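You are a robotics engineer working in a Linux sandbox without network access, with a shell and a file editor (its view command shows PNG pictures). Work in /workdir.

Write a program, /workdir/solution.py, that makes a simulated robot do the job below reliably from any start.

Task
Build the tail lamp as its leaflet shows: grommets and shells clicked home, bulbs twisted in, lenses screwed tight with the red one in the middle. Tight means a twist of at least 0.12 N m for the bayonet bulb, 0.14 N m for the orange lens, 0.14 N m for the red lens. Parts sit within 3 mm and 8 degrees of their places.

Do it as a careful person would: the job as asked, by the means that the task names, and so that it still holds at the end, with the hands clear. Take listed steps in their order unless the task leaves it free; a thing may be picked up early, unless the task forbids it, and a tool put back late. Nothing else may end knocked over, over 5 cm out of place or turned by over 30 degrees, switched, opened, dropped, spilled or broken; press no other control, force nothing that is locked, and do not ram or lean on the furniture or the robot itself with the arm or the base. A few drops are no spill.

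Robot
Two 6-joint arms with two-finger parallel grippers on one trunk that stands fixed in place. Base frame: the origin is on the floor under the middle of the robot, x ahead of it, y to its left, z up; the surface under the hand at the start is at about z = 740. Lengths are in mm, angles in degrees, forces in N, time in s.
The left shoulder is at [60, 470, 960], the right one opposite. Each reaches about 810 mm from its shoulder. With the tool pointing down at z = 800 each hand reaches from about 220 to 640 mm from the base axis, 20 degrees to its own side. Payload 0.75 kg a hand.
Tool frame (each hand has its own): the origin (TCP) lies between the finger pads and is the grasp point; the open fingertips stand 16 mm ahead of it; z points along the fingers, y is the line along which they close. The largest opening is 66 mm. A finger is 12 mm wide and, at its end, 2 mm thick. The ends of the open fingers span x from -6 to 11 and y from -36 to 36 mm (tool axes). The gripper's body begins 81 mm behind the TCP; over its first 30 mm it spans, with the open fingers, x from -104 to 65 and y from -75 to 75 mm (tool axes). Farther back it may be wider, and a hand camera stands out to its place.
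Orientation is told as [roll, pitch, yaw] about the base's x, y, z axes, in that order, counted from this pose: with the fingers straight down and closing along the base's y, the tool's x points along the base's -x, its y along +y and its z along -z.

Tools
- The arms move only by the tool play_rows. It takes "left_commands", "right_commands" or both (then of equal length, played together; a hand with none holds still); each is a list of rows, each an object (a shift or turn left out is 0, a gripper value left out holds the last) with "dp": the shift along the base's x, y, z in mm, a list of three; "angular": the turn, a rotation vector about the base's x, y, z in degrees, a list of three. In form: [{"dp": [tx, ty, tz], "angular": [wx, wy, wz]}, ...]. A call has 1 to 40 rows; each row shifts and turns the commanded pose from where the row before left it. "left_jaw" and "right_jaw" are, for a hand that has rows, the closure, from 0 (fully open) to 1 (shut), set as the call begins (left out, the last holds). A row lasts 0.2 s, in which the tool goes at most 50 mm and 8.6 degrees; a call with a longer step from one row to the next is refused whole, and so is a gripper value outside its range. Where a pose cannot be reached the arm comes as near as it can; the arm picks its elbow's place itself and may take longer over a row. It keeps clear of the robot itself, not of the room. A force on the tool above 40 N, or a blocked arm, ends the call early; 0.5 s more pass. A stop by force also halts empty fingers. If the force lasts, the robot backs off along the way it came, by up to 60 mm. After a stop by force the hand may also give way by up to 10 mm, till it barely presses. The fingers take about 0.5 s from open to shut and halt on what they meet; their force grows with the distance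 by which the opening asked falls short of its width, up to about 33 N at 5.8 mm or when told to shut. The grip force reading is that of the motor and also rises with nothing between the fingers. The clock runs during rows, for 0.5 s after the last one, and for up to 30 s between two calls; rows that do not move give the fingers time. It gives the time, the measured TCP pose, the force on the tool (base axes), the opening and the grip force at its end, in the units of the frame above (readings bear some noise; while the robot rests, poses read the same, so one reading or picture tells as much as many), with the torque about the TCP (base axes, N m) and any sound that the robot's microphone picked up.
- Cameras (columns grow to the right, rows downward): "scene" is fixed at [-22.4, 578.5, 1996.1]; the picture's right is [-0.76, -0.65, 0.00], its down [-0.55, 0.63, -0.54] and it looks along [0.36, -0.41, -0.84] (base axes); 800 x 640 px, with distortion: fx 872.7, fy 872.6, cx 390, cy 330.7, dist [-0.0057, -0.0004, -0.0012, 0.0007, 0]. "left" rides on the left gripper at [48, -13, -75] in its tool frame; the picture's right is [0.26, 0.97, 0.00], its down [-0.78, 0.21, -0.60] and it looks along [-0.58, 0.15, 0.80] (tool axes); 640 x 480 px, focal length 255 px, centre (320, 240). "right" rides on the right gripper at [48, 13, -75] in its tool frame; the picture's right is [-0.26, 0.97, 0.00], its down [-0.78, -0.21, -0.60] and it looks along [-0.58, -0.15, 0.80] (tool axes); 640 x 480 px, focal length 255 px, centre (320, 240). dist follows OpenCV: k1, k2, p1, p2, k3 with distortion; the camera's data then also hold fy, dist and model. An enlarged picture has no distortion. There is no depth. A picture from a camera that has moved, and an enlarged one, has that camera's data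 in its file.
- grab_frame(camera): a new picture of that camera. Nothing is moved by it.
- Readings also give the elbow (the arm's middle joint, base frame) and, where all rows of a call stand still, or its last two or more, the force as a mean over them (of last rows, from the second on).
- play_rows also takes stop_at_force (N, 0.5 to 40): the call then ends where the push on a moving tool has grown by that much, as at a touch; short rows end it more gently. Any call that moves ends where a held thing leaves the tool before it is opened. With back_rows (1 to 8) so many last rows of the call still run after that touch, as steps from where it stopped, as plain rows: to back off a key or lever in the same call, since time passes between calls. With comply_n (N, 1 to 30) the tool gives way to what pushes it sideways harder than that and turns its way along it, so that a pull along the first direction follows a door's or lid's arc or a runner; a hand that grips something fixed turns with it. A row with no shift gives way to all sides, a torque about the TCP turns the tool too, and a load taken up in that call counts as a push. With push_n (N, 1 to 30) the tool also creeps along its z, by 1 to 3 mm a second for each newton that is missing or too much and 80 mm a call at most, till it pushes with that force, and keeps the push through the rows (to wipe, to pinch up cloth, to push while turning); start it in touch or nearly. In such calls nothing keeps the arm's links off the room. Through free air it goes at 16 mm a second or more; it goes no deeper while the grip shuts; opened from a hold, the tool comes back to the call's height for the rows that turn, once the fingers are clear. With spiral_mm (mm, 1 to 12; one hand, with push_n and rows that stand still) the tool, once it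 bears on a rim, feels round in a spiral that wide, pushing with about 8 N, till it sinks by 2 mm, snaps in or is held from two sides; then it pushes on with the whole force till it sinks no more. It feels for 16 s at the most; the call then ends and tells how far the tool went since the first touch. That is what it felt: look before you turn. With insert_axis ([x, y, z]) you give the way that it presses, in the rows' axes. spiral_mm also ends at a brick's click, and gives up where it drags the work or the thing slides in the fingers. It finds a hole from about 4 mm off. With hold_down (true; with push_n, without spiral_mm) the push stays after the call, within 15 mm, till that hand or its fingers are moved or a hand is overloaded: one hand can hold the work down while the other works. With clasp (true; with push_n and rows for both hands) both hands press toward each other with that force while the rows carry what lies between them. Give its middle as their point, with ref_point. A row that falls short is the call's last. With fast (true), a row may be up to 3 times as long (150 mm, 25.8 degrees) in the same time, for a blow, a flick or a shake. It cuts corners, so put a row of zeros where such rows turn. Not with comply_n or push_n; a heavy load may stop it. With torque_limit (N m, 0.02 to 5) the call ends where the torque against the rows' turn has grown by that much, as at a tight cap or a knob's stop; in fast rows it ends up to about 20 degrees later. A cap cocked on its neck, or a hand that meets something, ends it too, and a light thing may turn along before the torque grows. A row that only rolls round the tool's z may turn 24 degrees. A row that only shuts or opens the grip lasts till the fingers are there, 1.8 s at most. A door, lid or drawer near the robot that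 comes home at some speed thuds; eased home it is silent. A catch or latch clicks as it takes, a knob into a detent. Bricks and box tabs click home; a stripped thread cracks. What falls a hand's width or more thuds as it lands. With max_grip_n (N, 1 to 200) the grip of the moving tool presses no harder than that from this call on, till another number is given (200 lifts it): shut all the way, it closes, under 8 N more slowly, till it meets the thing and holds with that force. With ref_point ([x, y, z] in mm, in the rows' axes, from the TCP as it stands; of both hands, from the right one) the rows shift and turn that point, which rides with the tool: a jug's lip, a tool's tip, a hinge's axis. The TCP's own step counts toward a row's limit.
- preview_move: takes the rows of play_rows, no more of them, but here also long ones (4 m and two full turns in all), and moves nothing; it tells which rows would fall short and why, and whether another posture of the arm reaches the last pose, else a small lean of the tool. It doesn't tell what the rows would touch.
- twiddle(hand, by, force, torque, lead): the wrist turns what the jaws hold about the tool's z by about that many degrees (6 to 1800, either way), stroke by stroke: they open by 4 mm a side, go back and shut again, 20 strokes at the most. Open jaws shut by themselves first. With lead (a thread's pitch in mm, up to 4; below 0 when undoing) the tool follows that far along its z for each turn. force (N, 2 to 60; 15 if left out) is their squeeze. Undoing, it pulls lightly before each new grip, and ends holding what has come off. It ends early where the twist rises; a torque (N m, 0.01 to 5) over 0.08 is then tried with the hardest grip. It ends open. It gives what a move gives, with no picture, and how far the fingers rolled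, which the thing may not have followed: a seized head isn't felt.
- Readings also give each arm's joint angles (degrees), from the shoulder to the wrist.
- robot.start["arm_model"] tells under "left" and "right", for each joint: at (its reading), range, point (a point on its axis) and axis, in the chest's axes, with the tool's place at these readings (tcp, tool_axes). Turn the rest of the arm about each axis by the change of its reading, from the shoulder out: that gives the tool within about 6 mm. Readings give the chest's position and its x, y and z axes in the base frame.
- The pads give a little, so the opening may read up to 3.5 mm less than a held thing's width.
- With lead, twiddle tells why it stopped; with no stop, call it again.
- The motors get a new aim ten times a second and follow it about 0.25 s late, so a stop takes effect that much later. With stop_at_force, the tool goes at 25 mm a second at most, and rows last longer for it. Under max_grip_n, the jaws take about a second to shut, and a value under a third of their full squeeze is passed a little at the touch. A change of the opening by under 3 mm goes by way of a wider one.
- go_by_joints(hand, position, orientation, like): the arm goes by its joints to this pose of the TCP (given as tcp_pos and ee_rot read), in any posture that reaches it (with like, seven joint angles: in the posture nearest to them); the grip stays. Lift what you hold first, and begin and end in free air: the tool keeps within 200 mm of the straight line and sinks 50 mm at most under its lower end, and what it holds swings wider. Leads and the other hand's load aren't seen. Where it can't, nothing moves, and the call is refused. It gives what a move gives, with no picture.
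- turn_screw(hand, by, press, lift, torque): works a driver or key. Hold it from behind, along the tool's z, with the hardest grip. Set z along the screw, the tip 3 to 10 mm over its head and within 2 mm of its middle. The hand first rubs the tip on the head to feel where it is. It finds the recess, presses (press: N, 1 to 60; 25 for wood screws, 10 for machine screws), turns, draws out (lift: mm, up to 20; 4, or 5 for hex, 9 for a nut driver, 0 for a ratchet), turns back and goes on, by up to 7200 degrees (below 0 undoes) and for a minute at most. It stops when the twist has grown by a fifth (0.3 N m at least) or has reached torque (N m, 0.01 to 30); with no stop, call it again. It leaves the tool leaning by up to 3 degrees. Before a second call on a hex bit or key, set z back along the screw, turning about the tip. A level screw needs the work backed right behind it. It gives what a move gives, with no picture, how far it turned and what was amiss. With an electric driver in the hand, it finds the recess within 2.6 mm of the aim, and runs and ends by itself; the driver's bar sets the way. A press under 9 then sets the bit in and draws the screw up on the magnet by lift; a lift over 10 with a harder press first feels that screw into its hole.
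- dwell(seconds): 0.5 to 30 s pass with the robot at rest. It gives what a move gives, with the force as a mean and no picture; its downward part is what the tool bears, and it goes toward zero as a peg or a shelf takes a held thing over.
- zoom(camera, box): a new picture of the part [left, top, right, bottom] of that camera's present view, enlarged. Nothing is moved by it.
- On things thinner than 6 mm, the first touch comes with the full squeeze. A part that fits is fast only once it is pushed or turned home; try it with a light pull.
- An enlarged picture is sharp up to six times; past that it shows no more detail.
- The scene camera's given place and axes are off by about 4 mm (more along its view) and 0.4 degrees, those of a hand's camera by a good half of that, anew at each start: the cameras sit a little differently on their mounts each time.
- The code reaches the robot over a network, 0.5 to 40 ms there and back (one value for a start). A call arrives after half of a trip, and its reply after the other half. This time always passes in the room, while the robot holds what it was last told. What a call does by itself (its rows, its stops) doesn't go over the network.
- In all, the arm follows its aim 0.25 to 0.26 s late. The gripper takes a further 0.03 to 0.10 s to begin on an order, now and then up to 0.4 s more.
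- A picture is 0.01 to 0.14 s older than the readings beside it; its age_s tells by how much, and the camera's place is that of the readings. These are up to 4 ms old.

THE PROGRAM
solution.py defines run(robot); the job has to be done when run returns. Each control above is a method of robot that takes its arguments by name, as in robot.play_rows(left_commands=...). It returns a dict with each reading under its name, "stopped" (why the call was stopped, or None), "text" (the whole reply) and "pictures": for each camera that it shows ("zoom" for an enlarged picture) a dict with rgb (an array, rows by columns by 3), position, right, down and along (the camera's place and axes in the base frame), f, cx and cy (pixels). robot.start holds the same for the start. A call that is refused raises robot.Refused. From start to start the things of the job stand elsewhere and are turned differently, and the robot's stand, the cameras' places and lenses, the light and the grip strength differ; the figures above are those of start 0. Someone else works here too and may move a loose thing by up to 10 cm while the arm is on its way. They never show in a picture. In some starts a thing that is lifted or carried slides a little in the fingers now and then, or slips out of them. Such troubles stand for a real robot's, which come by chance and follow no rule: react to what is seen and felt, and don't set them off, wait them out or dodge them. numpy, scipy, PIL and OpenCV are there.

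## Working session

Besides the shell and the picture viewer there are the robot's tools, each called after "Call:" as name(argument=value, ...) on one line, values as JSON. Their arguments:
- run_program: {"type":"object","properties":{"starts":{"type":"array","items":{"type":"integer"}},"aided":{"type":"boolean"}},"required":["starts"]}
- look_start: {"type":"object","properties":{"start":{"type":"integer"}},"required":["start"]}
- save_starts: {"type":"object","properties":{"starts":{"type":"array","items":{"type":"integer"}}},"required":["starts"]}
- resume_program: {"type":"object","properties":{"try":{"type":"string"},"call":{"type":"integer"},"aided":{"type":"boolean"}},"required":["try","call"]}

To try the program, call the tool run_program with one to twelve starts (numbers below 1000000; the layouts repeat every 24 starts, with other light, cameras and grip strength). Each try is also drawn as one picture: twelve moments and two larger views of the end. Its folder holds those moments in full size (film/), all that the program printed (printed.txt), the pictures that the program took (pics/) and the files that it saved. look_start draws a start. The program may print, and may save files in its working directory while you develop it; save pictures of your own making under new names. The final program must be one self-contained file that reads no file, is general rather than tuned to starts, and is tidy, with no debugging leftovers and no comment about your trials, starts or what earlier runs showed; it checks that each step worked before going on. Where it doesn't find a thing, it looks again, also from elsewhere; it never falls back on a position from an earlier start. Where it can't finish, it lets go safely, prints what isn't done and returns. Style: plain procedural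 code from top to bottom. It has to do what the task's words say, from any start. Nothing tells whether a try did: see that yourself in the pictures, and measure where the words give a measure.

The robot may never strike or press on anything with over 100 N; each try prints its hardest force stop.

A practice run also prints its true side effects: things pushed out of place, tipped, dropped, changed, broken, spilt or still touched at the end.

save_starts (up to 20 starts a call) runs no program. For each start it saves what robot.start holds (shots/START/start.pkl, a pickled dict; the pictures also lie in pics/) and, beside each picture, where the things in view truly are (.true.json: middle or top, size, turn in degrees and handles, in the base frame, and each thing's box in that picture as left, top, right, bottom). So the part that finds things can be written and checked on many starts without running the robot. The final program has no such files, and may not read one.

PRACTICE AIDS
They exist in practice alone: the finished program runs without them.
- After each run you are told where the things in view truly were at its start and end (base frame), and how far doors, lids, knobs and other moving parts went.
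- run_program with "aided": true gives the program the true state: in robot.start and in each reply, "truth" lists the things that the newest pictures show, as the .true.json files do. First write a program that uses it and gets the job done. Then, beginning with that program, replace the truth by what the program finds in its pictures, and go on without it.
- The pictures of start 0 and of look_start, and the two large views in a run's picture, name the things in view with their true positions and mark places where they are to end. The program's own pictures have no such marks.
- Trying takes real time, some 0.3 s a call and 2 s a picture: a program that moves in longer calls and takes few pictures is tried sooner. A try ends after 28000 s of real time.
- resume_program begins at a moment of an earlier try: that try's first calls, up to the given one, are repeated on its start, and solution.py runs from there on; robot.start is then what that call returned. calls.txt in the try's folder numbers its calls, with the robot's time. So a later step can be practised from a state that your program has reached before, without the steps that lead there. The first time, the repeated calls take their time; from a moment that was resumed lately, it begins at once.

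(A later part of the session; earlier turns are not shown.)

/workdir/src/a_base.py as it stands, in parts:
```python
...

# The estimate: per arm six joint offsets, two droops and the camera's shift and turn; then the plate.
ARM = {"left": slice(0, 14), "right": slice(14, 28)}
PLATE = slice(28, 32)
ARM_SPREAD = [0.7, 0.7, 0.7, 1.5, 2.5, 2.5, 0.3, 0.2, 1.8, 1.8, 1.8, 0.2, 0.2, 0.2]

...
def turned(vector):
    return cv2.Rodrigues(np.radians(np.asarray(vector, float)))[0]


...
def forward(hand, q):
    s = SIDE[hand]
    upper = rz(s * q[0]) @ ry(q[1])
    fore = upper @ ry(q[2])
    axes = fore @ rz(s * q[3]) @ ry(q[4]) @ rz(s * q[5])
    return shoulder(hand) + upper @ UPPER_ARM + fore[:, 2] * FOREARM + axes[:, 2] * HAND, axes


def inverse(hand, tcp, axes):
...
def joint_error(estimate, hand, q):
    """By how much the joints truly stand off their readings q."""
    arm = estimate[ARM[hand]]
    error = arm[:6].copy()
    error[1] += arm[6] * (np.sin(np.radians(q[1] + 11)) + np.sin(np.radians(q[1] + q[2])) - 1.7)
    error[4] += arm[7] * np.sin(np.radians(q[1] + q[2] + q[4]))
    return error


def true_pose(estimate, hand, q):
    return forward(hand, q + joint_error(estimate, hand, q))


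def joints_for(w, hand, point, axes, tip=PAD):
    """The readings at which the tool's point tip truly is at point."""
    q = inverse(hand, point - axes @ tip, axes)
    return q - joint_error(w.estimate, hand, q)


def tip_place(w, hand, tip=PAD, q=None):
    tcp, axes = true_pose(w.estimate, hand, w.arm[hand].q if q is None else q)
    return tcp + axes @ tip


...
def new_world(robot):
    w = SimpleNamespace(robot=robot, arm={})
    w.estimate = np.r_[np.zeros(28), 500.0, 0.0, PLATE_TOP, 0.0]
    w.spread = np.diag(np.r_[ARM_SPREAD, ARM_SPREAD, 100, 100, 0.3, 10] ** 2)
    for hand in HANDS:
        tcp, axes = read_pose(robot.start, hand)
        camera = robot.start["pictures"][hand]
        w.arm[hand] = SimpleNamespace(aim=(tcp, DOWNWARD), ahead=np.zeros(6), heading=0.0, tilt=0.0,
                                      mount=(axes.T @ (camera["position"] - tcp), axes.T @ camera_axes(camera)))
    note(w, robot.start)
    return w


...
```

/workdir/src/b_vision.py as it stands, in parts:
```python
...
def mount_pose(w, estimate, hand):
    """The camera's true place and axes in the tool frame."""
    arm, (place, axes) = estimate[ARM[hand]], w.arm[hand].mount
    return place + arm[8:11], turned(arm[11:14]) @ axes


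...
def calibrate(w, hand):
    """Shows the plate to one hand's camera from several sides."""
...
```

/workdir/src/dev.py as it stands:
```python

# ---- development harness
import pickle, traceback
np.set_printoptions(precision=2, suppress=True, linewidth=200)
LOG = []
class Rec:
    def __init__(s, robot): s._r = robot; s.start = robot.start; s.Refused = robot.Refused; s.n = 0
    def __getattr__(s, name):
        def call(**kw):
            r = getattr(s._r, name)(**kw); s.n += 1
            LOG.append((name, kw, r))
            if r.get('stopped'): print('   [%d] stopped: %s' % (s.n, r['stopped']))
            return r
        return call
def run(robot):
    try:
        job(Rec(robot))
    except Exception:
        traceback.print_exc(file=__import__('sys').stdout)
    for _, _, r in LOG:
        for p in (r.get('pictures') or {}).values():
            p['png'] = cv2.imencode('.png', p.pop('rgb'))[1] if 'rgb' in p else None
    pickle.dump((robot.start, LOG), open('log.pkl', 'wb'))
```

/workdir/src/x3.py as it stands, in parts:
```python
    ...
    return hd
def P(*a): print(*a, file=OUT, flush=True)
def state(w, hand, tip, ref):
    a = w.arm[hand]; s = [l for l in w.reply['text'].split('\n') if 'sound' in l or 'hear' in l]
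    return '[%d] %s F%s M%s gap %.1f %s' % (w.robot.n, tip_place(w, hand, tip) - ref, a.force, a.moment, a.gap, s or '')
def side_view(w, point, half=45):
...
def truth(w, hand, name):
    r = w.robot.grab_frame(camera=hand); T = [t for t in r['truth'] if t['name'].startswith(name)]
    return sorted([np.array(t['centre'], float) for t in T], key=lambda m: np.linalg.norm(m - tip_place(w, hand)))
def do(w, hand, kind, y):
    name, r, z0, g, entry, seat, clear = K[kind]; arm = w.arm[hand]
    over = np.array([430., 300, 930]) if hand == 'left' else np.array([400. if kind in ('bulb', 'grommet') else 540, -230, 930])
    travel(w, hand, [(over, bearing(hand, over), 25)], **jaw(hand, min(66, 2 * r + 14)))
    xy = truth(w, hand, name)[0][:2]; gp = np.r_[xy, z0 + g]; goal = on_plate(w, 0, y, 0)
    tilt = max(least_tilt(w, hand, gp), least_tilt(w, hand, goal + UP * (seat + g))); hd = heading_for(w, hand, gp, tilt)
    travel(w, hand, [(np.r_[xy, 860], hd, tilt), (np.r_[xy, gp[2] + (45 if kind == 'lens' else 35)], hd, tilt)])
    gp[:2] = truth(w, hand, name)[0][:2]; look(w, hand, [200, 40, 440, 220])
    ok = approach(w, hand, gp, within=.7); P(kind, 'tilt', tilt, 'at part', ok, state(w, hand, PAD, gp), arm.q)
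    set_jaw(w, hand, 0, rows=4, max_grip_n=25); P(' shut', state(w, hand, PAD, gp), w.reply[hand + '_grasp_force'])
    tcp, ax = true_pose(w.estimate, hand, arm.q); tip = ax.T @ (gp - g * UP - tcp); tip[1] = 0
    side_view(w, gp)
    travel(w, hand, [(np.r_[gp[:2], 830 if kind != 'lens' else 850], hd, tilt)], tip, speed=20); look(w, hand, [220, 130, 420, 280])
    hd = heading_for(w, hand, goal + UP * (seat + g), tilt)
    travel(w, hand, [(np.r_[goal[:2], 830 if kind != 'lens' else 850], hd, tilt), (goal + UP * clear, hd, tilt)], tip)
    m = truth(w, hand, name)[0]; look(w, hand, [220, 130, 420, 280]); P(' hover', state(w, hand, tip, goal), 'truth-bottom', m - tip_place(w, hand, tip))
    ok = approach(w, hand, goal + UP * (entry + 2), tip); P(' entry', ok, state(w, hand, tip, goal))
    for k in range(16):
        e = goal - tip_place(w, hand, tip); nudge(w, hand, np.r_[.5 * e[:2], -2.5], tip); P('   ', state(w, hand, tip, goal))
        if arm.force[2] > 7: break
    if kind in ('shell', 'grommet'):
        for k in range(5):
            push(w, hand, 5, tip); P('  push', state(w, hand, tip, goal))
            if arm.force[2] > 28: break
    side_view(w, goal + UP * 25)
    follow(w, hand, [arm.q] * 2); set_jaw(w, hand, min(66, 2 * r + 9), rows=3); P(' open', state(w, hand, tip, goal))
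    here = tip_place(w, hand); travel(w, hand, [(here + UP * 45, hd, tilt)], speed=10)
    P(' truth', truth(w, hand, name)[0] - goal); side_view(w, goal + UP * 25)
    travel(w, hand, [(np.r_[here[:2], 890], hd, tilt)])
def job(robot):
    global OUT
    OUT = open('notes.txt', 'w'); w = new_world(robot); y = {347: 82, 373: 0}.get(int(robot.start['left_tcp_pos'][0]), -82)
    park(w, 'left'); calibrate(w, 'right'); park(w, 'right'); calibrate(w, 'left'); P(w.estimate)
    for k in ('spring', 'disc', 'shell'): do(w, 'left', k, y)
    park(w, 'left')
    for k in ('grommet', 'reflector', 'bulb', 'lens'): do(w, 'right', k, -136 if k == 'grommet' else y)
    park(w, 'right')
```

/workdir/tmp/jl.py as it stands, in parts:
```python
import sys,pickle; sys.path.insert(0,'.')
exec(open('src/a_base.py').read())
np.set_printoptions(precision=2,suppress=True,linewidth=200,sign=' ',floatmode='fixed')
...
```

View /workdir/tmp/a.png

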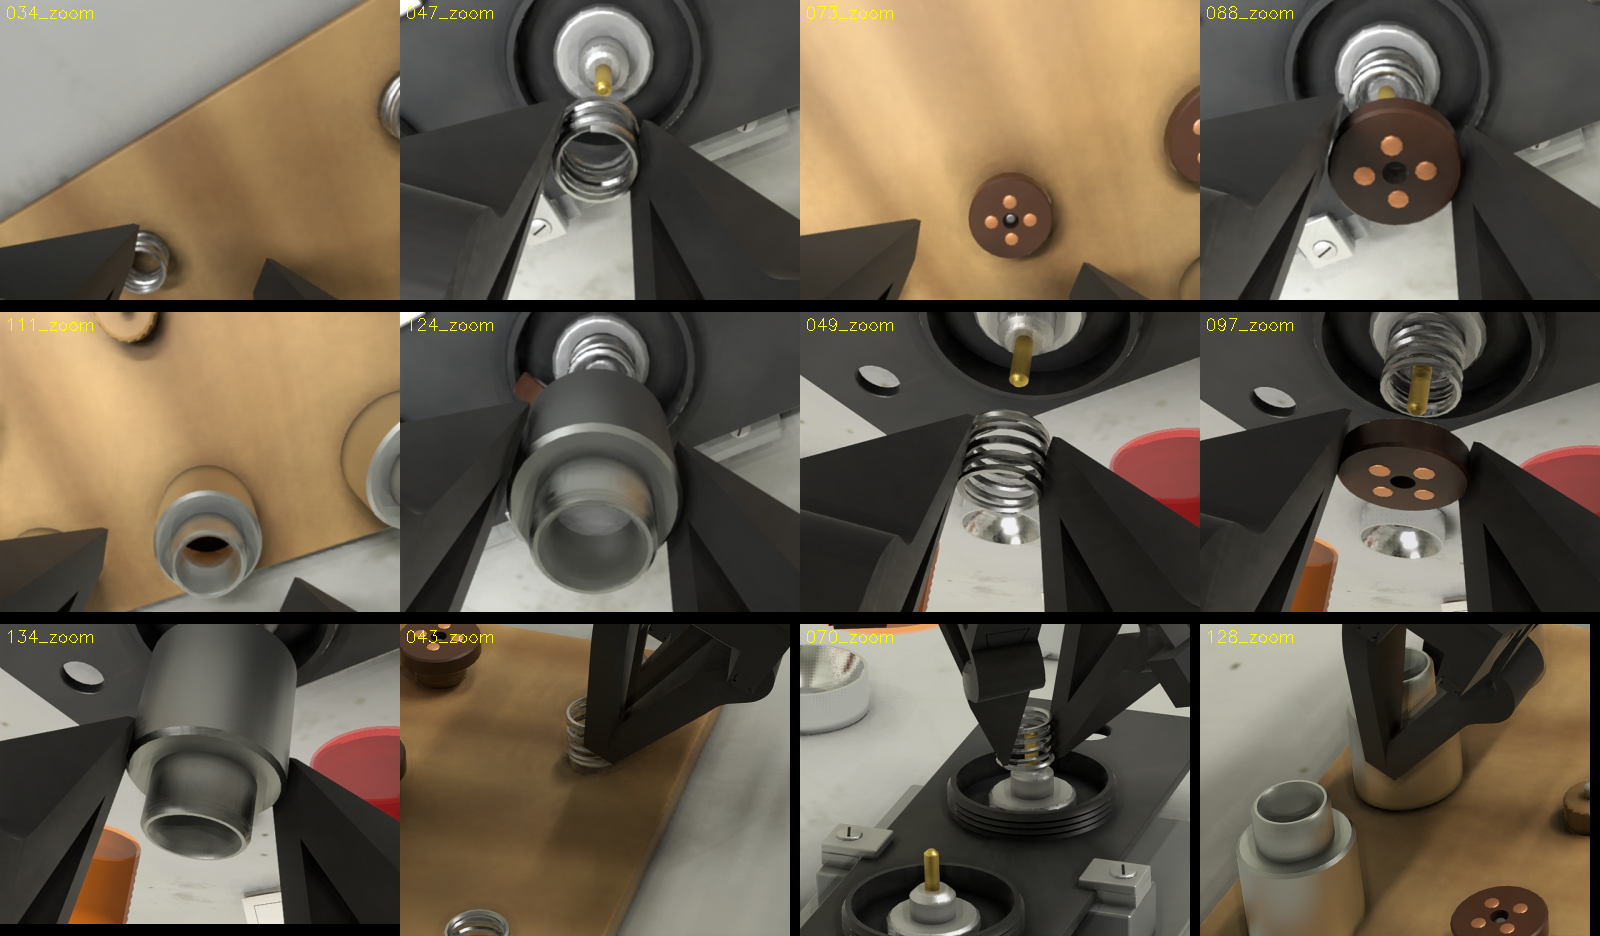

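```bash
cd /workdir; python3 - <<'EOF'
s=open('src/a_base.py').read()
s=s.replace('''# The estimate: per arm six joint offsets, two droops and the camera's shift and turn; then the plate.
ARM = {"left": slice(0, 14), "right": slice(14, 28)}
PLATE = slice(28, 32)
ARM_SPREAD = [0.7, 0.7, 0.7, 1.5, 2.5, 2.5, 0.3, 0.2, 1.8, 1.8, 1.8, 0.2, 0.2, 0.2]''','''# The estimate holds, per arm, six joint offsets, the shoulder's shift, the camera's shift and turn and
# the shoulder's droop; then the plate's place and yaw.
ARM = {"left": slice(0, 16), "right": slice(16, 32)}
PLATE = slice(32, 36)
ARM_SPREAD = [0.4, 0.4, 0.3, 1.5, 2.5, 2.5, 4, 4, 2, 1.8, 1.8, 1.8, 0.2, 0.2, 0.2, 0.2]''')
s=s.replace('''    error[1] += arm[6] * (np.sin(np.radians(q[1] + 11)) + np.sin(np.radians(q[1] + q[2])) - 1.7)
    error[4] += arm[7] * np.sin(np.radians(q[1] + q[2] + q[4]))
''','''    error[1] += arm[15] * (np.sin(np.radians(q[1] + 11)) + np.sin(np.radians(q[1] + q[2])) - 1.7)
''')
s=s.replace('''    return forward(hand, q + joint_error(estimate, hand, q))''','''    tcp, axes = forward(hand, q + joint_error(estimate, hand, q))
    return tcp + estimate[ARM[hand]][6:9], axes''')
s=s.replace("q = inverse(hand, point - axes @ tip, axes)","q = inverse(hand, point - axes @ tip - w.estimate[ARM[hand]][6:9], axes)")
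s=s.replace("np.zeros(28), 500.0","np.zeros(32), 500.0")
open('src/a_base.py','w').write(s)
s=open('src/b_vision.py').read()
s=s.replace("place + arm[8:11], turned(arm[11:14]) @ axes","place + arm[9:12], turned(arm[12:15]) @ axes")
open('src/b_vision.py','w').write(s)
s=open('src/x3.py').read()
s=s.replace("calibrate(w, 'left'); P(w.estimate)","""calibrate(w, 'left'); P(w.estimate[:16], w.estimate[16:32], w.estimate[32:], sep='\\n')
    H = np.eye(36)[[32, 33, 35]]; Kg = w.spread @ H.T @ np.linalg.inv(H @ w.spread @ H.T + np.diag([.1, .1, .01])); w.estimate = w.estimate + Kg @ ([495, 25, 0] - H @ w.estimate); P(w.estimate[:16], w.estimate[16:32], w.estimate[32:], sep='\\n')""")
s=s.replace("""    return sorted([np.array(t['centre'], float) for t in T]""","""    if name == 'mounting' and not T:
        B = sorted([np.array(t['centre']) for t in r['truth'] if t['name'].startswith('bayo')], key=lambda m: -m[1]); return [B[0] + (B[-1] - B[0]) * 3 / (len(B) - 1)]
    return sorted([np.array(t['centre'], float) for t in T]""")
s=s.replace("return '[%d] %s F%s M%s gap %.1f %s' % (w.robot.n, tip_place(w, hand, tip) - ref, a.force, a.moment, a.gap, s or '')","return '[%d] %s F%s gap %.1f %s' % (w.robot.n, (tip_place(w, hand, tip) - ref).round(1), a.force.round(), a.gap, s or '')")
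s=s.replace("if arm.force[2] > 28: break","if arm.force[2] > 25 or 'click' in w.reply['text']: break")
open('src/x3.py','w').write(s)
EOF
cat src/a_base.py src/b_vision.py src/x3.py src/dev.py > solution.py; python3 -c "import solution"
```

```text
(no output)
```

Call:
run_program(starts=[9,0,21], aided=true)

```text
start 9: the program ran to its end; ended at 44 s after 22 calls; force stops 0; side effects: none; picture: runs/018_start9/film.png
truly, at the start (base frame, mm): coil spring middle [419.0, 331.0, 755.0], turned -75.0 degrees; brown rivet disc middle [475.0, 346.0, 759.0], turned -75.0 degrees; chrome reflector middle [552.0, -158.0, 747.0], turned -100.0 degrees; coil spring middle [435.0, 273.0, 755.0], turned -5.0 degrees; brown rivet disc middle [491.0, 288.0, 759.0], turned -50.0 degrees; chrome reflector middle [618.0, -274.0, 747.0], turned -93.0 degrees; coil spring middle [450.0, 215.0, 755.0], turned 65.0 degrees; brown rivet disc middle [506.0, 231.0, 759.0], turned -25.0 degrees; chrome reflector middle [534.0, -314.0, 747.0], turned -82.0 degrees; holder shell middle [531.0, 361.0, 767.0], turned -75.0 degrees; bayonet bulb middle [466.0, -178.0, 762.0], turned -101.0 degrees; orange lens middle [699.0, -255.0, 774.0], turned -98.0 degrees; holder shell middle [547.0, 304.0, 767.0], turned -75.0 degrees; bayonet bulb middle [457.0, -222.0, 762.0], turned -101.0 degrees; red lens middle [619.0, -44.0, 774.0], turned -89.0 degrees; holder shell middle [562.0, 246.0, 767.0], turned -75.0 degrees
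truly, at the end (base frame, mm): coil spring middle [419.0, 331.0, 755.0], turned -75.0 degrees; brown rivet disc middle [475.0, 346.0, 759.0], turned -75.0 degrees; chrome reflector middle [552.0, -158.0, 747.0], turned -100.0 degrees; coil spring middle [435.0, 273.0, 755.0], turned -5.0 degrees; brown rivet disc middle [491.0, 288.0, 759.0], turned -50.0 degrees; chrome reflector middle [618.0, -274.0, 747.0], turned -93.0 degrees; brown rivet disc middle [506.0, 231.0, 759.0], turned -25.0 degrees; chrome reflector middle [534.0, -314.0, 747.0], turned -82.0 degrees; holder shell middle [531.0, 361.0, 767.0], turned -75.0 degrees; bayonet bulb middle [466.0, -178.0, 762.0], turned -101.0 degrees; orange lens middle [699.0, -255.0, 774.0], turned -98.0 degrees; holder shell middle [547.0, 304.0, 767.0], turned -75.0 degrees; bayonet bulb middle [457.0, -222.0, 762.0], turned -101.0 degrees; red lens middle [619.0, -44.0, 774.0], turned -89.0 degrees; holder shell middle [562.0, 246.0, 767.0], turned -75.0 degrees; bayonet bulb middle [449.0, -266.0, 762.0], turned -101.0 degrees
Traceback (most recent call last):
  File "solution.py", line 625, in run
    job(Rec(robot))
    ~~~^^^^^^^^^^^^
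  File "solution.py", line 603, in job
    park(w, 'left'); calibrate(w, 'right'); park(w, 'right'); calibrate(w, 'left'); P(w.estimate[:16], w.estimate[16:32], w.estimate[32:], sep='\n')
                                                                                    ~^^^^^^^^^^^^^^^^^^^^^^^^^^^^^^^^^^^^^^^^^^^^^^^^^^^^^^^^^^^^^^^
TypeError: P() got an unexpected keyword argument 'sep'

start 0: the program ran to its end; ended at 45 s after 22 calls; force stops 0; side effects: none; picture: runs/018_start0/film.png
truly, at the start (base frame, mm): coil spring middle [410.0, 399.0, 755.0], turned -124.0 degrees; brown rivet disc middle [459.0, 367.0, 759.0], turned -124.0 degrees; chrome reflector middle [486.0, -195.0, 747.0], turned -57.0 degrees; coil spring middle [377.0, 349.0, 755.0], turned -54.0 degrees; brown rivet disc middle [425.0, 317.0, 759.0], turned -99.0 degrees; chrome reflector middle [562.0, -155.0, 747.0], turned -69.0 degrees; coil spring middle [344.0, 299.0, 755.0], turned 16.0 degrees; brown rivet disc middle [392.0, 267.0, 759.0], turned -74.0 degrees; chrome reflector middle [494.0, -359.0, 747.0], turned -65.0 degrees; holder shell middle [507.0, 334.0, 767.0], turned -124.0 degrees; bayonet bulb middle [387.0, -97.0, 762.0], turned -99.0 degrees; orange lens middle [642.0, -261.0, 774.0], turned -95.0 degrees; holder shell middle [474.0, 284.0, 767.0], turned -124.0 degrees; bayonet bulb middle [379.0, -141.0, 762.0], turned -99.0 degrees; red lens middle [649.0, -136.0, 774.0], turned -88.0 degrees; holder shell middle [440.0, 235.0, 767.0], turned -124.0 degrees
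truly, at the end (base frame, mm): coil spring middle [410.0, 399.0, 755.0], turned -124.0 degrees; brown rivet disc middle [459.0, 367.0, 759.0], turned -124.0 degrees; chrome reflector middle [486.0, -195.0, 747.0], turned -57.0 degrees; coil spring middle [377.0, 349.0, 755.0], turned -54.0 degrees; brown rivet disc middle [425.0, 317.0, 759.0], turned -99.0 degrees; chrome reflector middle [562.0, -155.0, 747.0], turned -69.0 degrees; coil spring middle [344.0, 299.0, 755.0], turned 16.0 degrees; brown rivet disc middle [392.0, 267.0, 759.0], turned -74.0 degrees; chrome reflector middle [494.0, -359.0, 747.0], turned -65.0 degrees; holder shell middle [507.0, 334.0, 767.0], turned -124.0 degrees; bayonet bulb middle [387.0, -97.0, 762.0], turned -99.0 degrees; orange lens middle [642.0, -261.0, 774.0], turned -95.0 degrees; holder shell middle [474.0, 284.0, 767.0], turned -124.0 degrees; bayonet bulb middle [379.0, -141.0, 762.0], turned -99.0 degrees; red lens middle [649.0, -136.0, 774.0], turned -88.0 degrees; holder shell middle [440.0, 235.0, 767.0], turned -124.0 degrees
Traceback (most recent call last):
  File "solution.py", line 625, in run
    job(Rec(robot))
    ~~~^^^^^^^^^^^^
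  File "solution.py", line 603, in job
    park(w, 'left'); calibrate(w, 'right'); park(w, 'right'); calibrate(w, 'left'); P(w.estimate[:16], w.estimate[16:32], w.estimate[32:], sep='\n')
                                                                                    ~^^^^^^^^^^^^^^^^^^^^^^^^^^^^^^^^^^^^^^^^^^^^^^^^^^^^^^^^^^^^^^^
TypeError: P() got an unexpected keyword argument 'sep'

start 21: the program ran to its end; ended at 45 s after 22 calls; force stops 0; side effects: none; picture: runs/018_start21/film.png
truly, at the start (base frame, mm): coil spring middle [401.0, 349.0, 755.0], turned -88.0 degrees; brown rivet disc middle [459.0, 351.0, 759.0], turned -88.0 degrees; chrome reflector middle [609.0, -155.0, 747.0], turned -100.0 degrees; coil spring middle [403.0, 289.0, 755.0], turned -18.0 degrees; brown rivet disc middle [460.0, 291.0, 759.0], turned -63.0 degrees; chrome reflector middle [543.0, -239.0, 747.0], turned -90.0 degrees; coil spring middle [404.0, 229.0, 755.0], turned 52.0 degrees; brown rivet disc middle [462.0, 231.0, 759.0], turned -38.0 degrees; chrome reflector middle [467.0, -376.0, 747.0], turned -63.0 degrees; holder shell middle [517.0, 353.0, 767.0], turned -88.0 degrees; bayonet bulb middle [369.0, -91.0, 762.0], turned -62.0 degrees; orange lens middle [615.0, -248.0, 774.0], turned -92.0 degrees; holder shell middle [518.0, 293.0, 767.0], turned -88.0 degrees; bayonet bulb middle [391.0, -131.0, 762.0], turned -62.0 degrees; red lens middle [613.0, -67.0, 774.0], turned -111.0 degrees; holder shell middle [520.0, 233.0, 767.0], turned -88.0 degrees
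truly, at the end (base frame, mm): coil spring middle [401.0, 349.0, 755.0], turned -88.0 degrees; brown rivet disc middle [459.0, 351.0, 759.0], turned -88.0 degrees; chrome reflector middle [609.0, -155.0, 747.0], turned -100.0 degrees; coil spring middle [403.0, 289.0, 755.0], turned -18.0 degrees; brown rivet disc middle [460.0, 291.0, 759.0], turned -63.0 degrees; chrome reflector middle [543.0, -239.0, 747.0], turned -90.0 degrees; coil spring middle [404.0, 229.0, 755.0], turned 52.0 degrees; brown rivet disc middle [462.0, 231.0, 759.0], turned -38.0 degrees; chrome reflector middle [467.0, -376.0, 747.0], turned -63.0 degrees; holder shell middle [517.0, 353.0, 767.0], turned -88.0 degrees; bayonet bulb middle [369.0, -91.0, 762.0], turned -62.0 degrees; orange lens middle [615.0, -248.0, 774.0], turned -92.0 degrees; holder shell middle [518.0, 293.0, 767.0], turned -88.0 degrees; bayonet bulb middle [391.0, -131.0, 762.0], turned -62.0 degrees; red lens middle [613.0, -67.0, 774.0], turned -111.0 degrees; holder shell middle [520.0, 233.0, 767.0], turned -88.0 degrees
Traceback (most recent call last):
  File "solution.py", line 625, in run
    job(Rec(robot))
    ~~~^^^^^^^^^^^^
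  File "solution.py", line 603, in job
    park(w, 'left'); calibrate(w, 'right'); park(w, 'right'); calibrate(w, 'left'); P(w.estimate[:16], w.estimate[16:32], w.estimate[32:], sep='\n')
                                                                                    ~^^^^^^^^^^^^^^^^^^^^^^^^^^^^^^^^^^^^^^^^^^^^^^^^^^^^^^^^^^^^^^^
TypeError: P() got an unexpected keyword argument 'sep'
```

```bash
cd /workdir; sed -i 's/^def P(\*a): print(\*a, file=OUT, flush=True)/def P(*a, **k): print(*a, file=OUT, flush=True, **k)/' src/x3.py; cat src/a_base.py src/b_vision.py src/x3.py src/dev.py > solution.py; python3 -c "import solution"; grep -n "^def P" solution.py
```

```text
555:def P(*a, **k): print(*a, file=OUT, flush=True, **k)
```

Call:
run_program(starts=[9,0,21], aided=true)

```text
start 9: the program ran to its end; ended at 353 s after 318 calls; force stops 2, the hardest at 48 N; side effects: none; picture: runs/019_start9/film.png
truly, at the start (base frame, mm): coil spring middle [419.0, 331.0, 755.0], turned -75.0 degrees; brown rivet disc middle [475.0, 346.0, 759.0], turned -75.0 degrees; chrome reflector middle [552.0, -158.0, 747.0], turned -100.0 degrees; coil spring middle [435.0, 273.0, 755.0], turned -5.0 degrees; brown rivet disc middle [491.0, 288.0, 759.0], turned -50.0 degrees; chrome reflector middle [618.0, -274.0, 747.0], turned -93.0 degrees; coil spring middle [450.0, 215.0, 755.0], turned 65.0 degrees; brown rivet disc middle [506.0, 231.0, 759.0], turned -25.0 degrees; chrome reflector middle [534.0, -314.0, 747.0], turned -82.0 degrees; holder shell middle [531.0, 361.0, 767.0], turned -75.0 degrees; bayonet bulb middle [466.0, -178.0, 762.0], turned -101.0 degrees; orange lens middle [699.0, -255.0, 774.0], turned -98.0 degrees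; holder shell middle [547.0, 304.0, 767.0], turned -75.0 degrees; bayonet bulb middle [457.0, -222.0, 762.0], turned -101.0 degrees; red lens middle [619.0, -44.0, 774.0], turned -89.0 degrees; holder shell middle [562.0, 246.0, 767.0], turned -75.0 degrees
truly, at the end (base frame, mm): coil spring middle [419.0, 331.0, 755.0], turned -75.0 degrees; brown rivet disc middle [475.0, 346.0, 759.0], turned -75.0 degrees; chrome reflector middle [496.0, 107.0, 801.0], turned -44.0 degrees; brown rivet disc middle [495.0, 107.0, 787.0], turned -66.0 degrees; chrome reflector middle [618.0, -274.0, 747.0], turned -93.0 degrees; coil spring middle [450.0, 215.0, 755.0], turned 65.0 degrees; brown rivet disc middle [506.0, 230.0, 759.0], turned -25.0 degrees; chrome reflector middle [534.0, -314.0, 747.0], turned -82.0 degrees; holder shell middle [531.0, 361.0, 767.0], turned -75.0 degrees; bayonet bulb middle [466.0, -175.0, 762.0], turned -101.0 degrees; orange lens middle [495.0, 107.0, 804.0], turned -49.0 degrees; holder shell middle [495.0, 107.0, 787.0], turned -95.0 degrees; red lens middle [619.0, -44.0, 774.0], turned -89.0 degrees; holder shell middle [562.0, 245.0, 767.0], turned -75.0 degrees; bayonet bulb middle [449.0, -264.0, 762.0], turned -101.0 degrees; orange lens middle [628.0, -383.0, 774.0], turned -79.0 degrees
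   [145] stopped: stopped in row 8 (left hand): the force on the tool passed its limit at 40 N (the readings are from after the stop); the commanded pose is now the measured one
   [148] stopped: stopped in row 4 (left hand): the force on the tool passed its limit at 48 N (the readings are from after the stop); the commanded pose is now the measured one

start 0: the program ran to its end; ended at 354 s after 312 calls; force stops 0; side effects: none; picture: runs/019_start0/film.png
truly, at the start (base frame, mm): coil spring middle [410.0, 399.0, 755.0], turned -124.0 degrees; brown rivet disc middle [459.0, 367.0, 759.0], turned -124.0 degrees; chrome reflector middle [486.0, -195.0, 747.0], turned -57.0 degrees; coil spring middle [377.0, 349.0, 755.0], turned -54.0 degrees; brown rivet disc middle [425.0, 317.0, 759.0], turned -99.0 degrees; chrome reflector middle [562.0, -155.0, 747.0], turned -69.0 degrees; coil spring middle [344.0, 299.0, 755.0], turned 16.0 degrees; brown rivet disc middle [392.0, 267.0, 759.0], turned -74.0 degrees; chrome reflector middle [494.0, -359.0, 747.0], turned -65.0 degrees; holder shell middle [507.0, 334.0, 767.0], turned -124.0 degrees; bayonet bulb middle [387.0, -97.0, 762.0], turned -99.0 degrees; orange lens middle [642.0, -261.0, 774.0], turned -95.0 degrees; holder shell middle [474.0, 284.0, 767.0], turned -124.0 degrees; bayonet bulb middle [379.0, -141.0, 762.0], turned -99.0 degrees; red lens middle [649.0, -136.0, 774.0], turned -88.0 degrees; holder shell middle [440.0, 235.0, 767.0], turned -124.0 degrees
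truly, at the end (base frame, mm): brown rivet disc middle [459.0, 367.0, 759.0], turned -124.0 degrees; chrome reflector middle [495.0, 25.0, 800.0], turned -25.0 degrees; brown rivet disc middle [495.0, 25.0, 787.0], turned -118.0 degrees; chrome reflector middle [562.0, -155.0, 747.0], turned -69.0 degrees; coil spring middle [344.0, 300.0, 755.0], turned 16.0 degrees; chrome reflector middle [494.0, -359.0, 747.0], turned -65.0 degrees; holder shell middle [507.0, 335.0, 767.0], turned -124.0 degrees; bayonet bulb middle [387.0, -95.0, 762.0], turned -99.0 degrees; orange lens middle [496.0, 26.0, 800.0], turned -67.0 degrees; holder shell middle [495.0, 25.0, 786.0], turned -150.0 degrees; bayonet bulb middle [497.0, 29.0, 814.0], turned -32.0 degrees; red lens middle [649.0, -136.0, 774.0], turned -88.0 degrees; holder shell middle [440.0, 235.0, 767.0], turned -124.0 degrees; bayonet bulb middle [372.0, -183.0, 762.0], turned -99.0 degrees; orange lens middle [735.0, -242.0, 774.0], turned -71.0 degrees; mounting grommet middle [494.0, -112.0, 773.0], turned -103.0 degrees

start 21: the program ran to its end; ended at 175 s after 144 calls; force stops 0; side effects: lb shell is still touched; picture: runs/019_start21/film.png
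truly, at the start (base frame, mm): coil spring middle [401.0, 349.0, 755.0], turned -88.0 degrees; brown rivet disc middle [459.0, 351.0, 759.0], turned -88.0 degrees; chrome reflector middle [609.0, -155.0, 747.0], turned -100.0 degrees; coil spring middle [403.0, 289.0, 755.0], turned -18.0 degrees; brown rivet disc middle [460.0, 291.0, 759.0], turned -63.0 degrees; chrome reflector middle [543.0, -239.0, 747.0], turned -90.0 degrees; coil spring middle [404.0, 229.0, 755.0], turned 52.0 degrees; brown rivet disc middle [462.0, 231.0, 759.0], turned -38.0 degrees; chrome reflector middle [467.0, -376.0, 747.0], turned -63.0 degrees; holder shell middle [517.0, 353.0, 767.0], turned -88.0 degrees; bayonet bulb middle [369.0, -91.0, 762.0], turned -62.0 degrees; orange lens middle [615.0, -248.0, 774.0], turned -92.0 degrees; holder shell middle [518.0, 293.0, 767.0], turned -88.0 degrees; bayonet bulb middle [391.0, -131.0, 762.0], turned -62.0 degrees; red lens middle [613.0, -67.0, 774.0], turned -111.0 degrees; holder shell middle [520.0, 233.0, 767.0], turned -88.0 degrees
truly, at the end (base frame, mm): coil spring middle [401.0, 350.0, 755.0], turned -88.0 degrees; brown rivet disc middle [459.0, 352.0, 759.0], turned -88.0 degrees; chrome reflector middle [609.0, -155.0, 747.0], turned -100.0 degrees; coil spring middle [495.0, -57.0, 777.0], turned -74.0 degrees; brown rivet disc middle [495.0, -57.0, 787.0], turned -125.0 degrees; chrome reflector middle [543.0, -239.0, 747.0], turned -90.0 degrees; coil spring middle [405.0, 230.0, 755.0], turned 52.0 degrees; brown rivet disc middle [463.0, 232.0, 759.0], turned -38.0 degrees; chrome reflector middle [467.0, -376.0, 747.0], turned -63.0 degrees; holder shell middle [502.0, 344.0, 767.0], turned -86.0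 degrees; bayonet bulb middle [369.0, -91.0, 762.0], turned -62.0 degrees; orange lens middle [615.0, -248.0, 774.0], turned -92.0 degrees; holder shell middle [495.0, -57.0, 786.0], turned -145.0 degrees; bayonet bulb middle [391.0, -131.0, 762.0], turned -62.0 degrees; red lens middle [613.0, -67.0, 774.0], turned -111.0 degrees; holder shell middle [521.0, 234.0, 767.0], turned -88.0 degrees
Traceback (most recent call last):
  File "solution.py", line 625, in run
    job(Rec(robot))
    ~~~^^^^^^^^^^^^
  File "solution.py", line 605, in job
    for k in ('spring', 'disc', 'shell'): do(w, 'left', k, y)
                                          ~~^^^^^^^^^^^^^^^^^
  File "solution.py", line 596, in do
    follow(w, hand, [arm.q] * 2); set_jaw(w, hand, min(66, 2 * r + 9), rows=3); P(' open', state(w, hand, tip, goal))
    ~~~~~~^^^^^^^^^^^^^^^^^^^^^^
  File "solution.py", line 185, in follow
    return send(w, hand, aims, **options)
  File "solution.py", line 171, in send
    note(w, w.robot.play_rows(**{hand + "_commands": rows}, **options))
            ~~~~~~~~~~~~~~~~~^^^^^^^^^^^^^^^^^^^^^^^^^^^^^^^^^^^^^^^^^
  File "solution.py", line 618, in call
    r = getattr(s._r, name)(**kw); s.n += 1
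Refused: row 1 steps farther than a row can; nothing moved
```

```bash
cd /workdir; ls; ls runs | tail -20; wc -l src/*; cat src/a_base.py
```

```text
pics
runs
shots
solution.py
src
start0
tmp
009_start9
010_start9
011_start0
011_start3
011_start9
012_start9
013_start9
014_start9
015_start9
016_start0
016_start9
017_start0
017_start21
017_start9
018_start0
018_start21
018_start9
019_start0
019_start21
019_start9
  253 src/a_base.py
  288 src/b_vision.py
   23 src/dev.py
   15 src/x1.py
   28 src/x2.py
   67 src/x3.py
  674 total
"""Builds the three-lamp tail light: grommets, springs, discs, shells, reflectors, bulbs, lenses.

Lengths are in mm and angles in degrees. The arms' readings are off by a few degrees, so the hand
cameras first calibrate each arm against the base plate; every pose below is then a true one.
"""
from types import SimpleNamespace

import cv2
import numpy as np
from scipy.ndimage import map_coordinates
from scipy.spatial.transform import Rotation

HANDS = ("left", "right")
SIDE = {"left": -1.0, "right": 1.0}
UP = np.array([0.0, 0.0, 1.0])
DOWNWARD = np.diag([-1.0, 1.0, -1.0])
UPPER_ARM, FOREARM, HAND = np.array([59.55, 0.0, 300.0]), 300.0, 199.74
PAD = np.array([3.65, 0.0, 12.0])  # where the fingertips pinch, in tool axes
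OPENING = 66.0
TABLE, PLATE_TOP = 740.0, 766.0

# Each joint rests off its aim by SAG, give or take PLAY, and yields by 1 / STIFFNESS degrees per N m.
SAG = np.array([-0.05, 0.85, 0.0, 0.2, 0.9, -0.1])
PLAY = np.array([0.12, 0.85, 0.3, 0.16, 0.2, 0.12])
STIFFNESS = np.array([5.0, 5.5, 5.0, 3.0, 3.0, 3.0])

# The estimate holds, per arm, six joint offsets, the shoulder's shift, the camera's shift and turn and
# the shoulder's droop; then the plate's place and yaw.
ARM = {"left": slice(0, 16), "right": slice(16, 32)}
PLATE = slice(32, 36)
ARM_SPREAD = [0.4, 0.4, 0.3, 1.5, 2.5, 2.5, 4, 4, 2, 1.8, 1.8, 1.8, 0.2, 0.2, 0.2, 0.2]


class Trouble(Exception):
    """A step that could not be done."""


# ---------------------------------------------------------------- geometry

def rz(angle):
    c, s = np.cos(np.radians(angle)), np.sin(np.radians(angle))
    return np.array([[c, -s, 0], [s, c, 0], [0, 0, 1.0]])


def ry(angle):
    c, s = np.cos(np.radians(angle)), np.sin(np.radians(angle))
    return np.array([[c, 0, s], [0, 1.0, 0], [-s, 0, c]])


def turned(vector):
    return cv2.Rodrigues(np.radians(np.asarray(vector, float)))[0]


def turn_of(matrix):
    return Rotation.from_matrix(matrix).as_rotvec(degrees=True)


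def attitude(heading, tilt):
    """Tool axes with the fingers leaning towards the heading and closing level across it."""
    return rz(heading) @ ry(-tilt) @ DOWNWARD


def shoulder(hand):
    return np.array([60.0, -470.0 * SIDE[hand], 960.0])


def bearing(hand, point):
    d = point[:2] - shoulder(hand)[:2]
    return np.degrees(np.arctan2(d[1], d[0]))


def forward(hand, q):
    s = SIDE[hand]
    upper = rz(s * q[0]) @ ry(q[1])
    fore = upper @ ry(q[2])
    axes = fore @ rz(s * q[3]) @ ry(q[4]) @ rz(s * q[5])
    return shoulder(hand) + upper @ UPPER_ARM + fore[:, 2] * FOREARM + axes[:, 2] * HAND, axes


def inverse(hand, tcp, axes):
    s = SIDE[hand]
    wrist = tcp - axes[:, 2] * HAND - shoulder(hand)
    length = np.linalg.norm(UPPER_ARM)
    crank = np.arctan2(UPPER_ARM[0], UPPER_ARM[2])
    bend = np.arccos(np.clip((wrist @ wrist - length ** 2 - FOREARM ** 2) / (2 * length * FOREARM), -1, 1))
    lean = np.arctan2(np.hypot(wrist[0], wrist[1]), wrist[2]) - crank
    lean -= np.arctan2(FOREARM * np.sin(bend), length + FOREARM * np.cos(bend))
    q1, q2, q3 = np.degrees([np.arctan2(wrist[1], wrist[0]), lean, bend + crank])
    m = (rz(q1) @ ry(q2 + q3)).T @ axes
    q4, q5, q6 = np.degrees([np.arctan2(m[1, 2], m[0, 2]), np.arccos(np.clip(m[2, 2], -1, 1)),
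                             np.arctan2(m[2, 1], -m[2, 0])])
    return np.array([s * q1, q2, q3, s * q4, q5, s * q6])


def joint_error(estimate, hand, q):
    """By how much the joints truly stand off their readings q."""
    arm = estimate[ARM[hand]]
    error = arm[:6].copy()
    error[1] += arm[15] * (np.sin(np.radians(q[1] + 11)) + np.sin(np.radians(q[1] + q[2])) - 1.7)
    return error


def true_pose(estimate, hand, q):
    tcp, axes = forward(hand, q + joint_error(estimate, hand, q))
    return tcp + estimate[ARM[hand]][6:9], axes


def joints_for(w, hand, point, axes, tip=PAD):
    """The readings at which the tool's point tip truly is at point."""
    q = inverse(hand, point - axes @ tip - w.estimate[ARM[hand]][6:9], axes)
    return q - joint_error(w.estimate, hand, q)


def tip_place(w, hand, tip=PAD, q=None):
    tcp, axes = true_pose(w.estimate, hand, w.arm[hand].q if q is None else q)
    return tcp + axes @ tip


def jacobian(function, x, step=1e-3):
    here = function(x)
    return np.array([(function(x + d) - here) / step for d in np.eye(len(x)) * step]).T


def on_plate(w, x, y, z):
    plate = w.estimate[PLATE]
    return plate[:3] + rz(plate[3]) @ [x, y, z]


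# ---------------------------------------------------------------- moving

def read_pose(reply, hand):
    axes = Rotation.from_euler("xyz", reply[hand + "_ee_rot"], degrees=True).as_matrix() @ DOWNWARD
    return np.array(reply[hand + "_tcp_pos"], float), axes


def note(w, reply):
    """Takes over the readings of a reply."""
    for hand in HANDS:
        if hand + "_tcp_pos" in reply:
            arm = w.arm[hand]
            arm.pose = read_pose(reply, hand)
            arm.q = inverse(hand, *arm.pose)
            arm.gap = reply[hand + "_finger_gap"]
            arm.force = np.array(reply[hand + "_contact_force"], float)
            arm.moment = np.array(reply[hand + "_moment"], float)
    w.reply = reply


def new_world(robot):
    w = SimpleNamespace(robot=robot, arm={})
    w.estimate = np.r_[np.zeros(32), 500.0, 0.0, PLATE_TOP, 0.0]
    w.spread = np.diag(np.r_[ARM_SPREAD, ARM_SPREAD, 100, 100, 0.3, 10] ** 2)
    for hand in HANDS:
        tcp, axes = read_pose(robot.start, hand)
        camera = robot.start["pictures"][hand]
        w.arm[hand] = SimpleNamespace(aim=(tcp, DOWNWARD), ahead=np.zeros(6), heading=0.0, tilt=0.0,
                                      mount=(axes.T @ (camera["position"] - tcp), axes.T @ camera_axes(camera)))
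    note(w, robot.start)
    return w


def send(w, hand, aims, **options):
    """Plays the rows that lead the aim through these joint angles."""
    arm = w.arm[hand]
    for first in range(0, len(aims), 40):
        rows, aim = [], arm.aim
        for q in aims[first:first + 40]:
            pose = forward(hand, q)
            rows.append({"dp": (pose[0] - aim[0]).tolist(), "angular": turn_of(pose[1] @ aim[1].T).tolist()})
            aim = pose
        note(w, w.robot.play_rows(**{hand + "_commands": rows}, **options))
        arm.aim = arm.pose if w.reply["stopped"] else aim
        if w.reply["stopped"]:
            return False
    return True


def follow(w, hand, path, **options):
    """Leads the joints along a path, each aimed ahead by its play."""
    arm = w.arm[hand]
    aims = []
    for q, step in zip(path, np.diff([arm.q] + list(path), axis=0)):
        arm.ahead = np.where(abs(step) > 0.01, np.sign(step), arm.ahead)
        aims.append(q - SAG + arm.ahead * PLAY)
    return send(w, hand, aims, **options)


def eased(count):
    """Shares of a move, row by row, that start and end gently."""
    t = np.arange(1, count + 1) / count
    return t * t * (3 - 2 * t)


def travel(w, hand, stations, tip=PAD, speed=30.0, **options):
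    """Moves the tool's point tip along straight lines through (point, heading, tilt) stations."""
    arm = w.arm[hand]
    poses = np.array([np.r_[tip_place(w, hand, tip), arm.heading, arm.tilt]] + [np.r_[tuple(s)] for s in stations])
    fine = np.vstack([np.linspace(a, b, 24, endpoint=False) for a, b in zip(poses, poses[1:])] + [poses[-1]])
    qs = np.array([joints_for(w, hand, f[:3], attitude(*f[3:]), tip) for f in fine])
    qs[:24] += np.outer(np.linspace(1, 0, 24), arm.q - qs[0])
    cost = np.maximum.reduce([np.linalg.norm(np.diff(fine[:, :3], axis=0), axis=1) / speed,
                              np.linalg.norm(np.diff(fine[:, 3:], axis=0), axis=1) / 5.5,
                              abs(np.diff(qs, axis=0)).max(1) / 9])
    clock = np.r_[0, np.cumsum(cost + 1e-6)]
    count = int(clock[-1]) + 5
    pace = np.minimum(np.minimum(np.arange(1, count + 1) / 2, np.arange(count, 0, -1) ** 1.5 / 8), 1)
    times = np.cumsum(pace) / pace.sum() * clock[-1]
    arm.heading, arm.tilt = poses[-1, 3:]
    return follow(w, hand, np.array([np.interp(times, clock, q) for q in qs.T]).T, **options)


def nudge(w, hand, shift, tip=PAD, **options):
    """Shifts tip a little with the shoulder and the wrist, which answer best to small steps."""
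    arm = w.arm[hand]
    slope = jacobian(lambda q: tip_place(w, hand, tip, q), arm.q)
    free = [1, 3, 4] if shift[2] else [3, 4]
    step = np.zeros(6)
    step[free] = np.linalg.solve(slope[:len(free), free], shift[:len(free)])
    ahead = np.where(abs(step) > 0.05, np.sign(step), arm.ahead)
    aim = inverse(hand, *arm.aim) + (ahead - arm.ahead) * PLAY * [0, 1, 0, 0.6, 0.6, 0]
    arm.ahead = ahead
    count = 1 + int(np.linalg.norm(shift) / 2)
    return send(w, hand, aim + np.outer(np.arange(1, count + 1) / count, step), **options)


def approach(w, hand, point, tip=PAD, within=0.5):
    """Lowers tip onto point in short steps, mending its side error on the way."""
    arm = w.arm[hand]
    if tip_place(w, hand, tip)[2] > point[2] + 12:
        travel(w, hand, [(point + 7 * UP, arm.heading, arm.tilt)], tip, speed=8)
    for _ in range(12):
        error = point - tip_place(w, hand, tip)
        aside = np.linalg.norm(error[:2])
        if aside < within and error[2] > -1:
            return True
        down = max(0.7 * error[2], -4) if error[2] < -1 else 0
        if not nudge(w, hand, np.r_[0.8 * error[:2] * (aside > within / 2), down], tip):
            break
    return False


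def jaw(hand, gap):
    return {hand + "_jaw": float(np.clip(1 - gap / OPENING, 0, 1))}


def set_jaw(w, hand, gap, rows=2, **options):
    """Opens or shuts the fingers; the shoulder is left slack so that it does not creep."""
    arm = w.arm[hand]
    aim = inverse(hand, *arm.aim)
    aim[1], arm.ahead[1] = arm.q[1] - SAG[1], 0
    send(w, hand, [aim] * rows, **jaw(hand, gap), **options)
```

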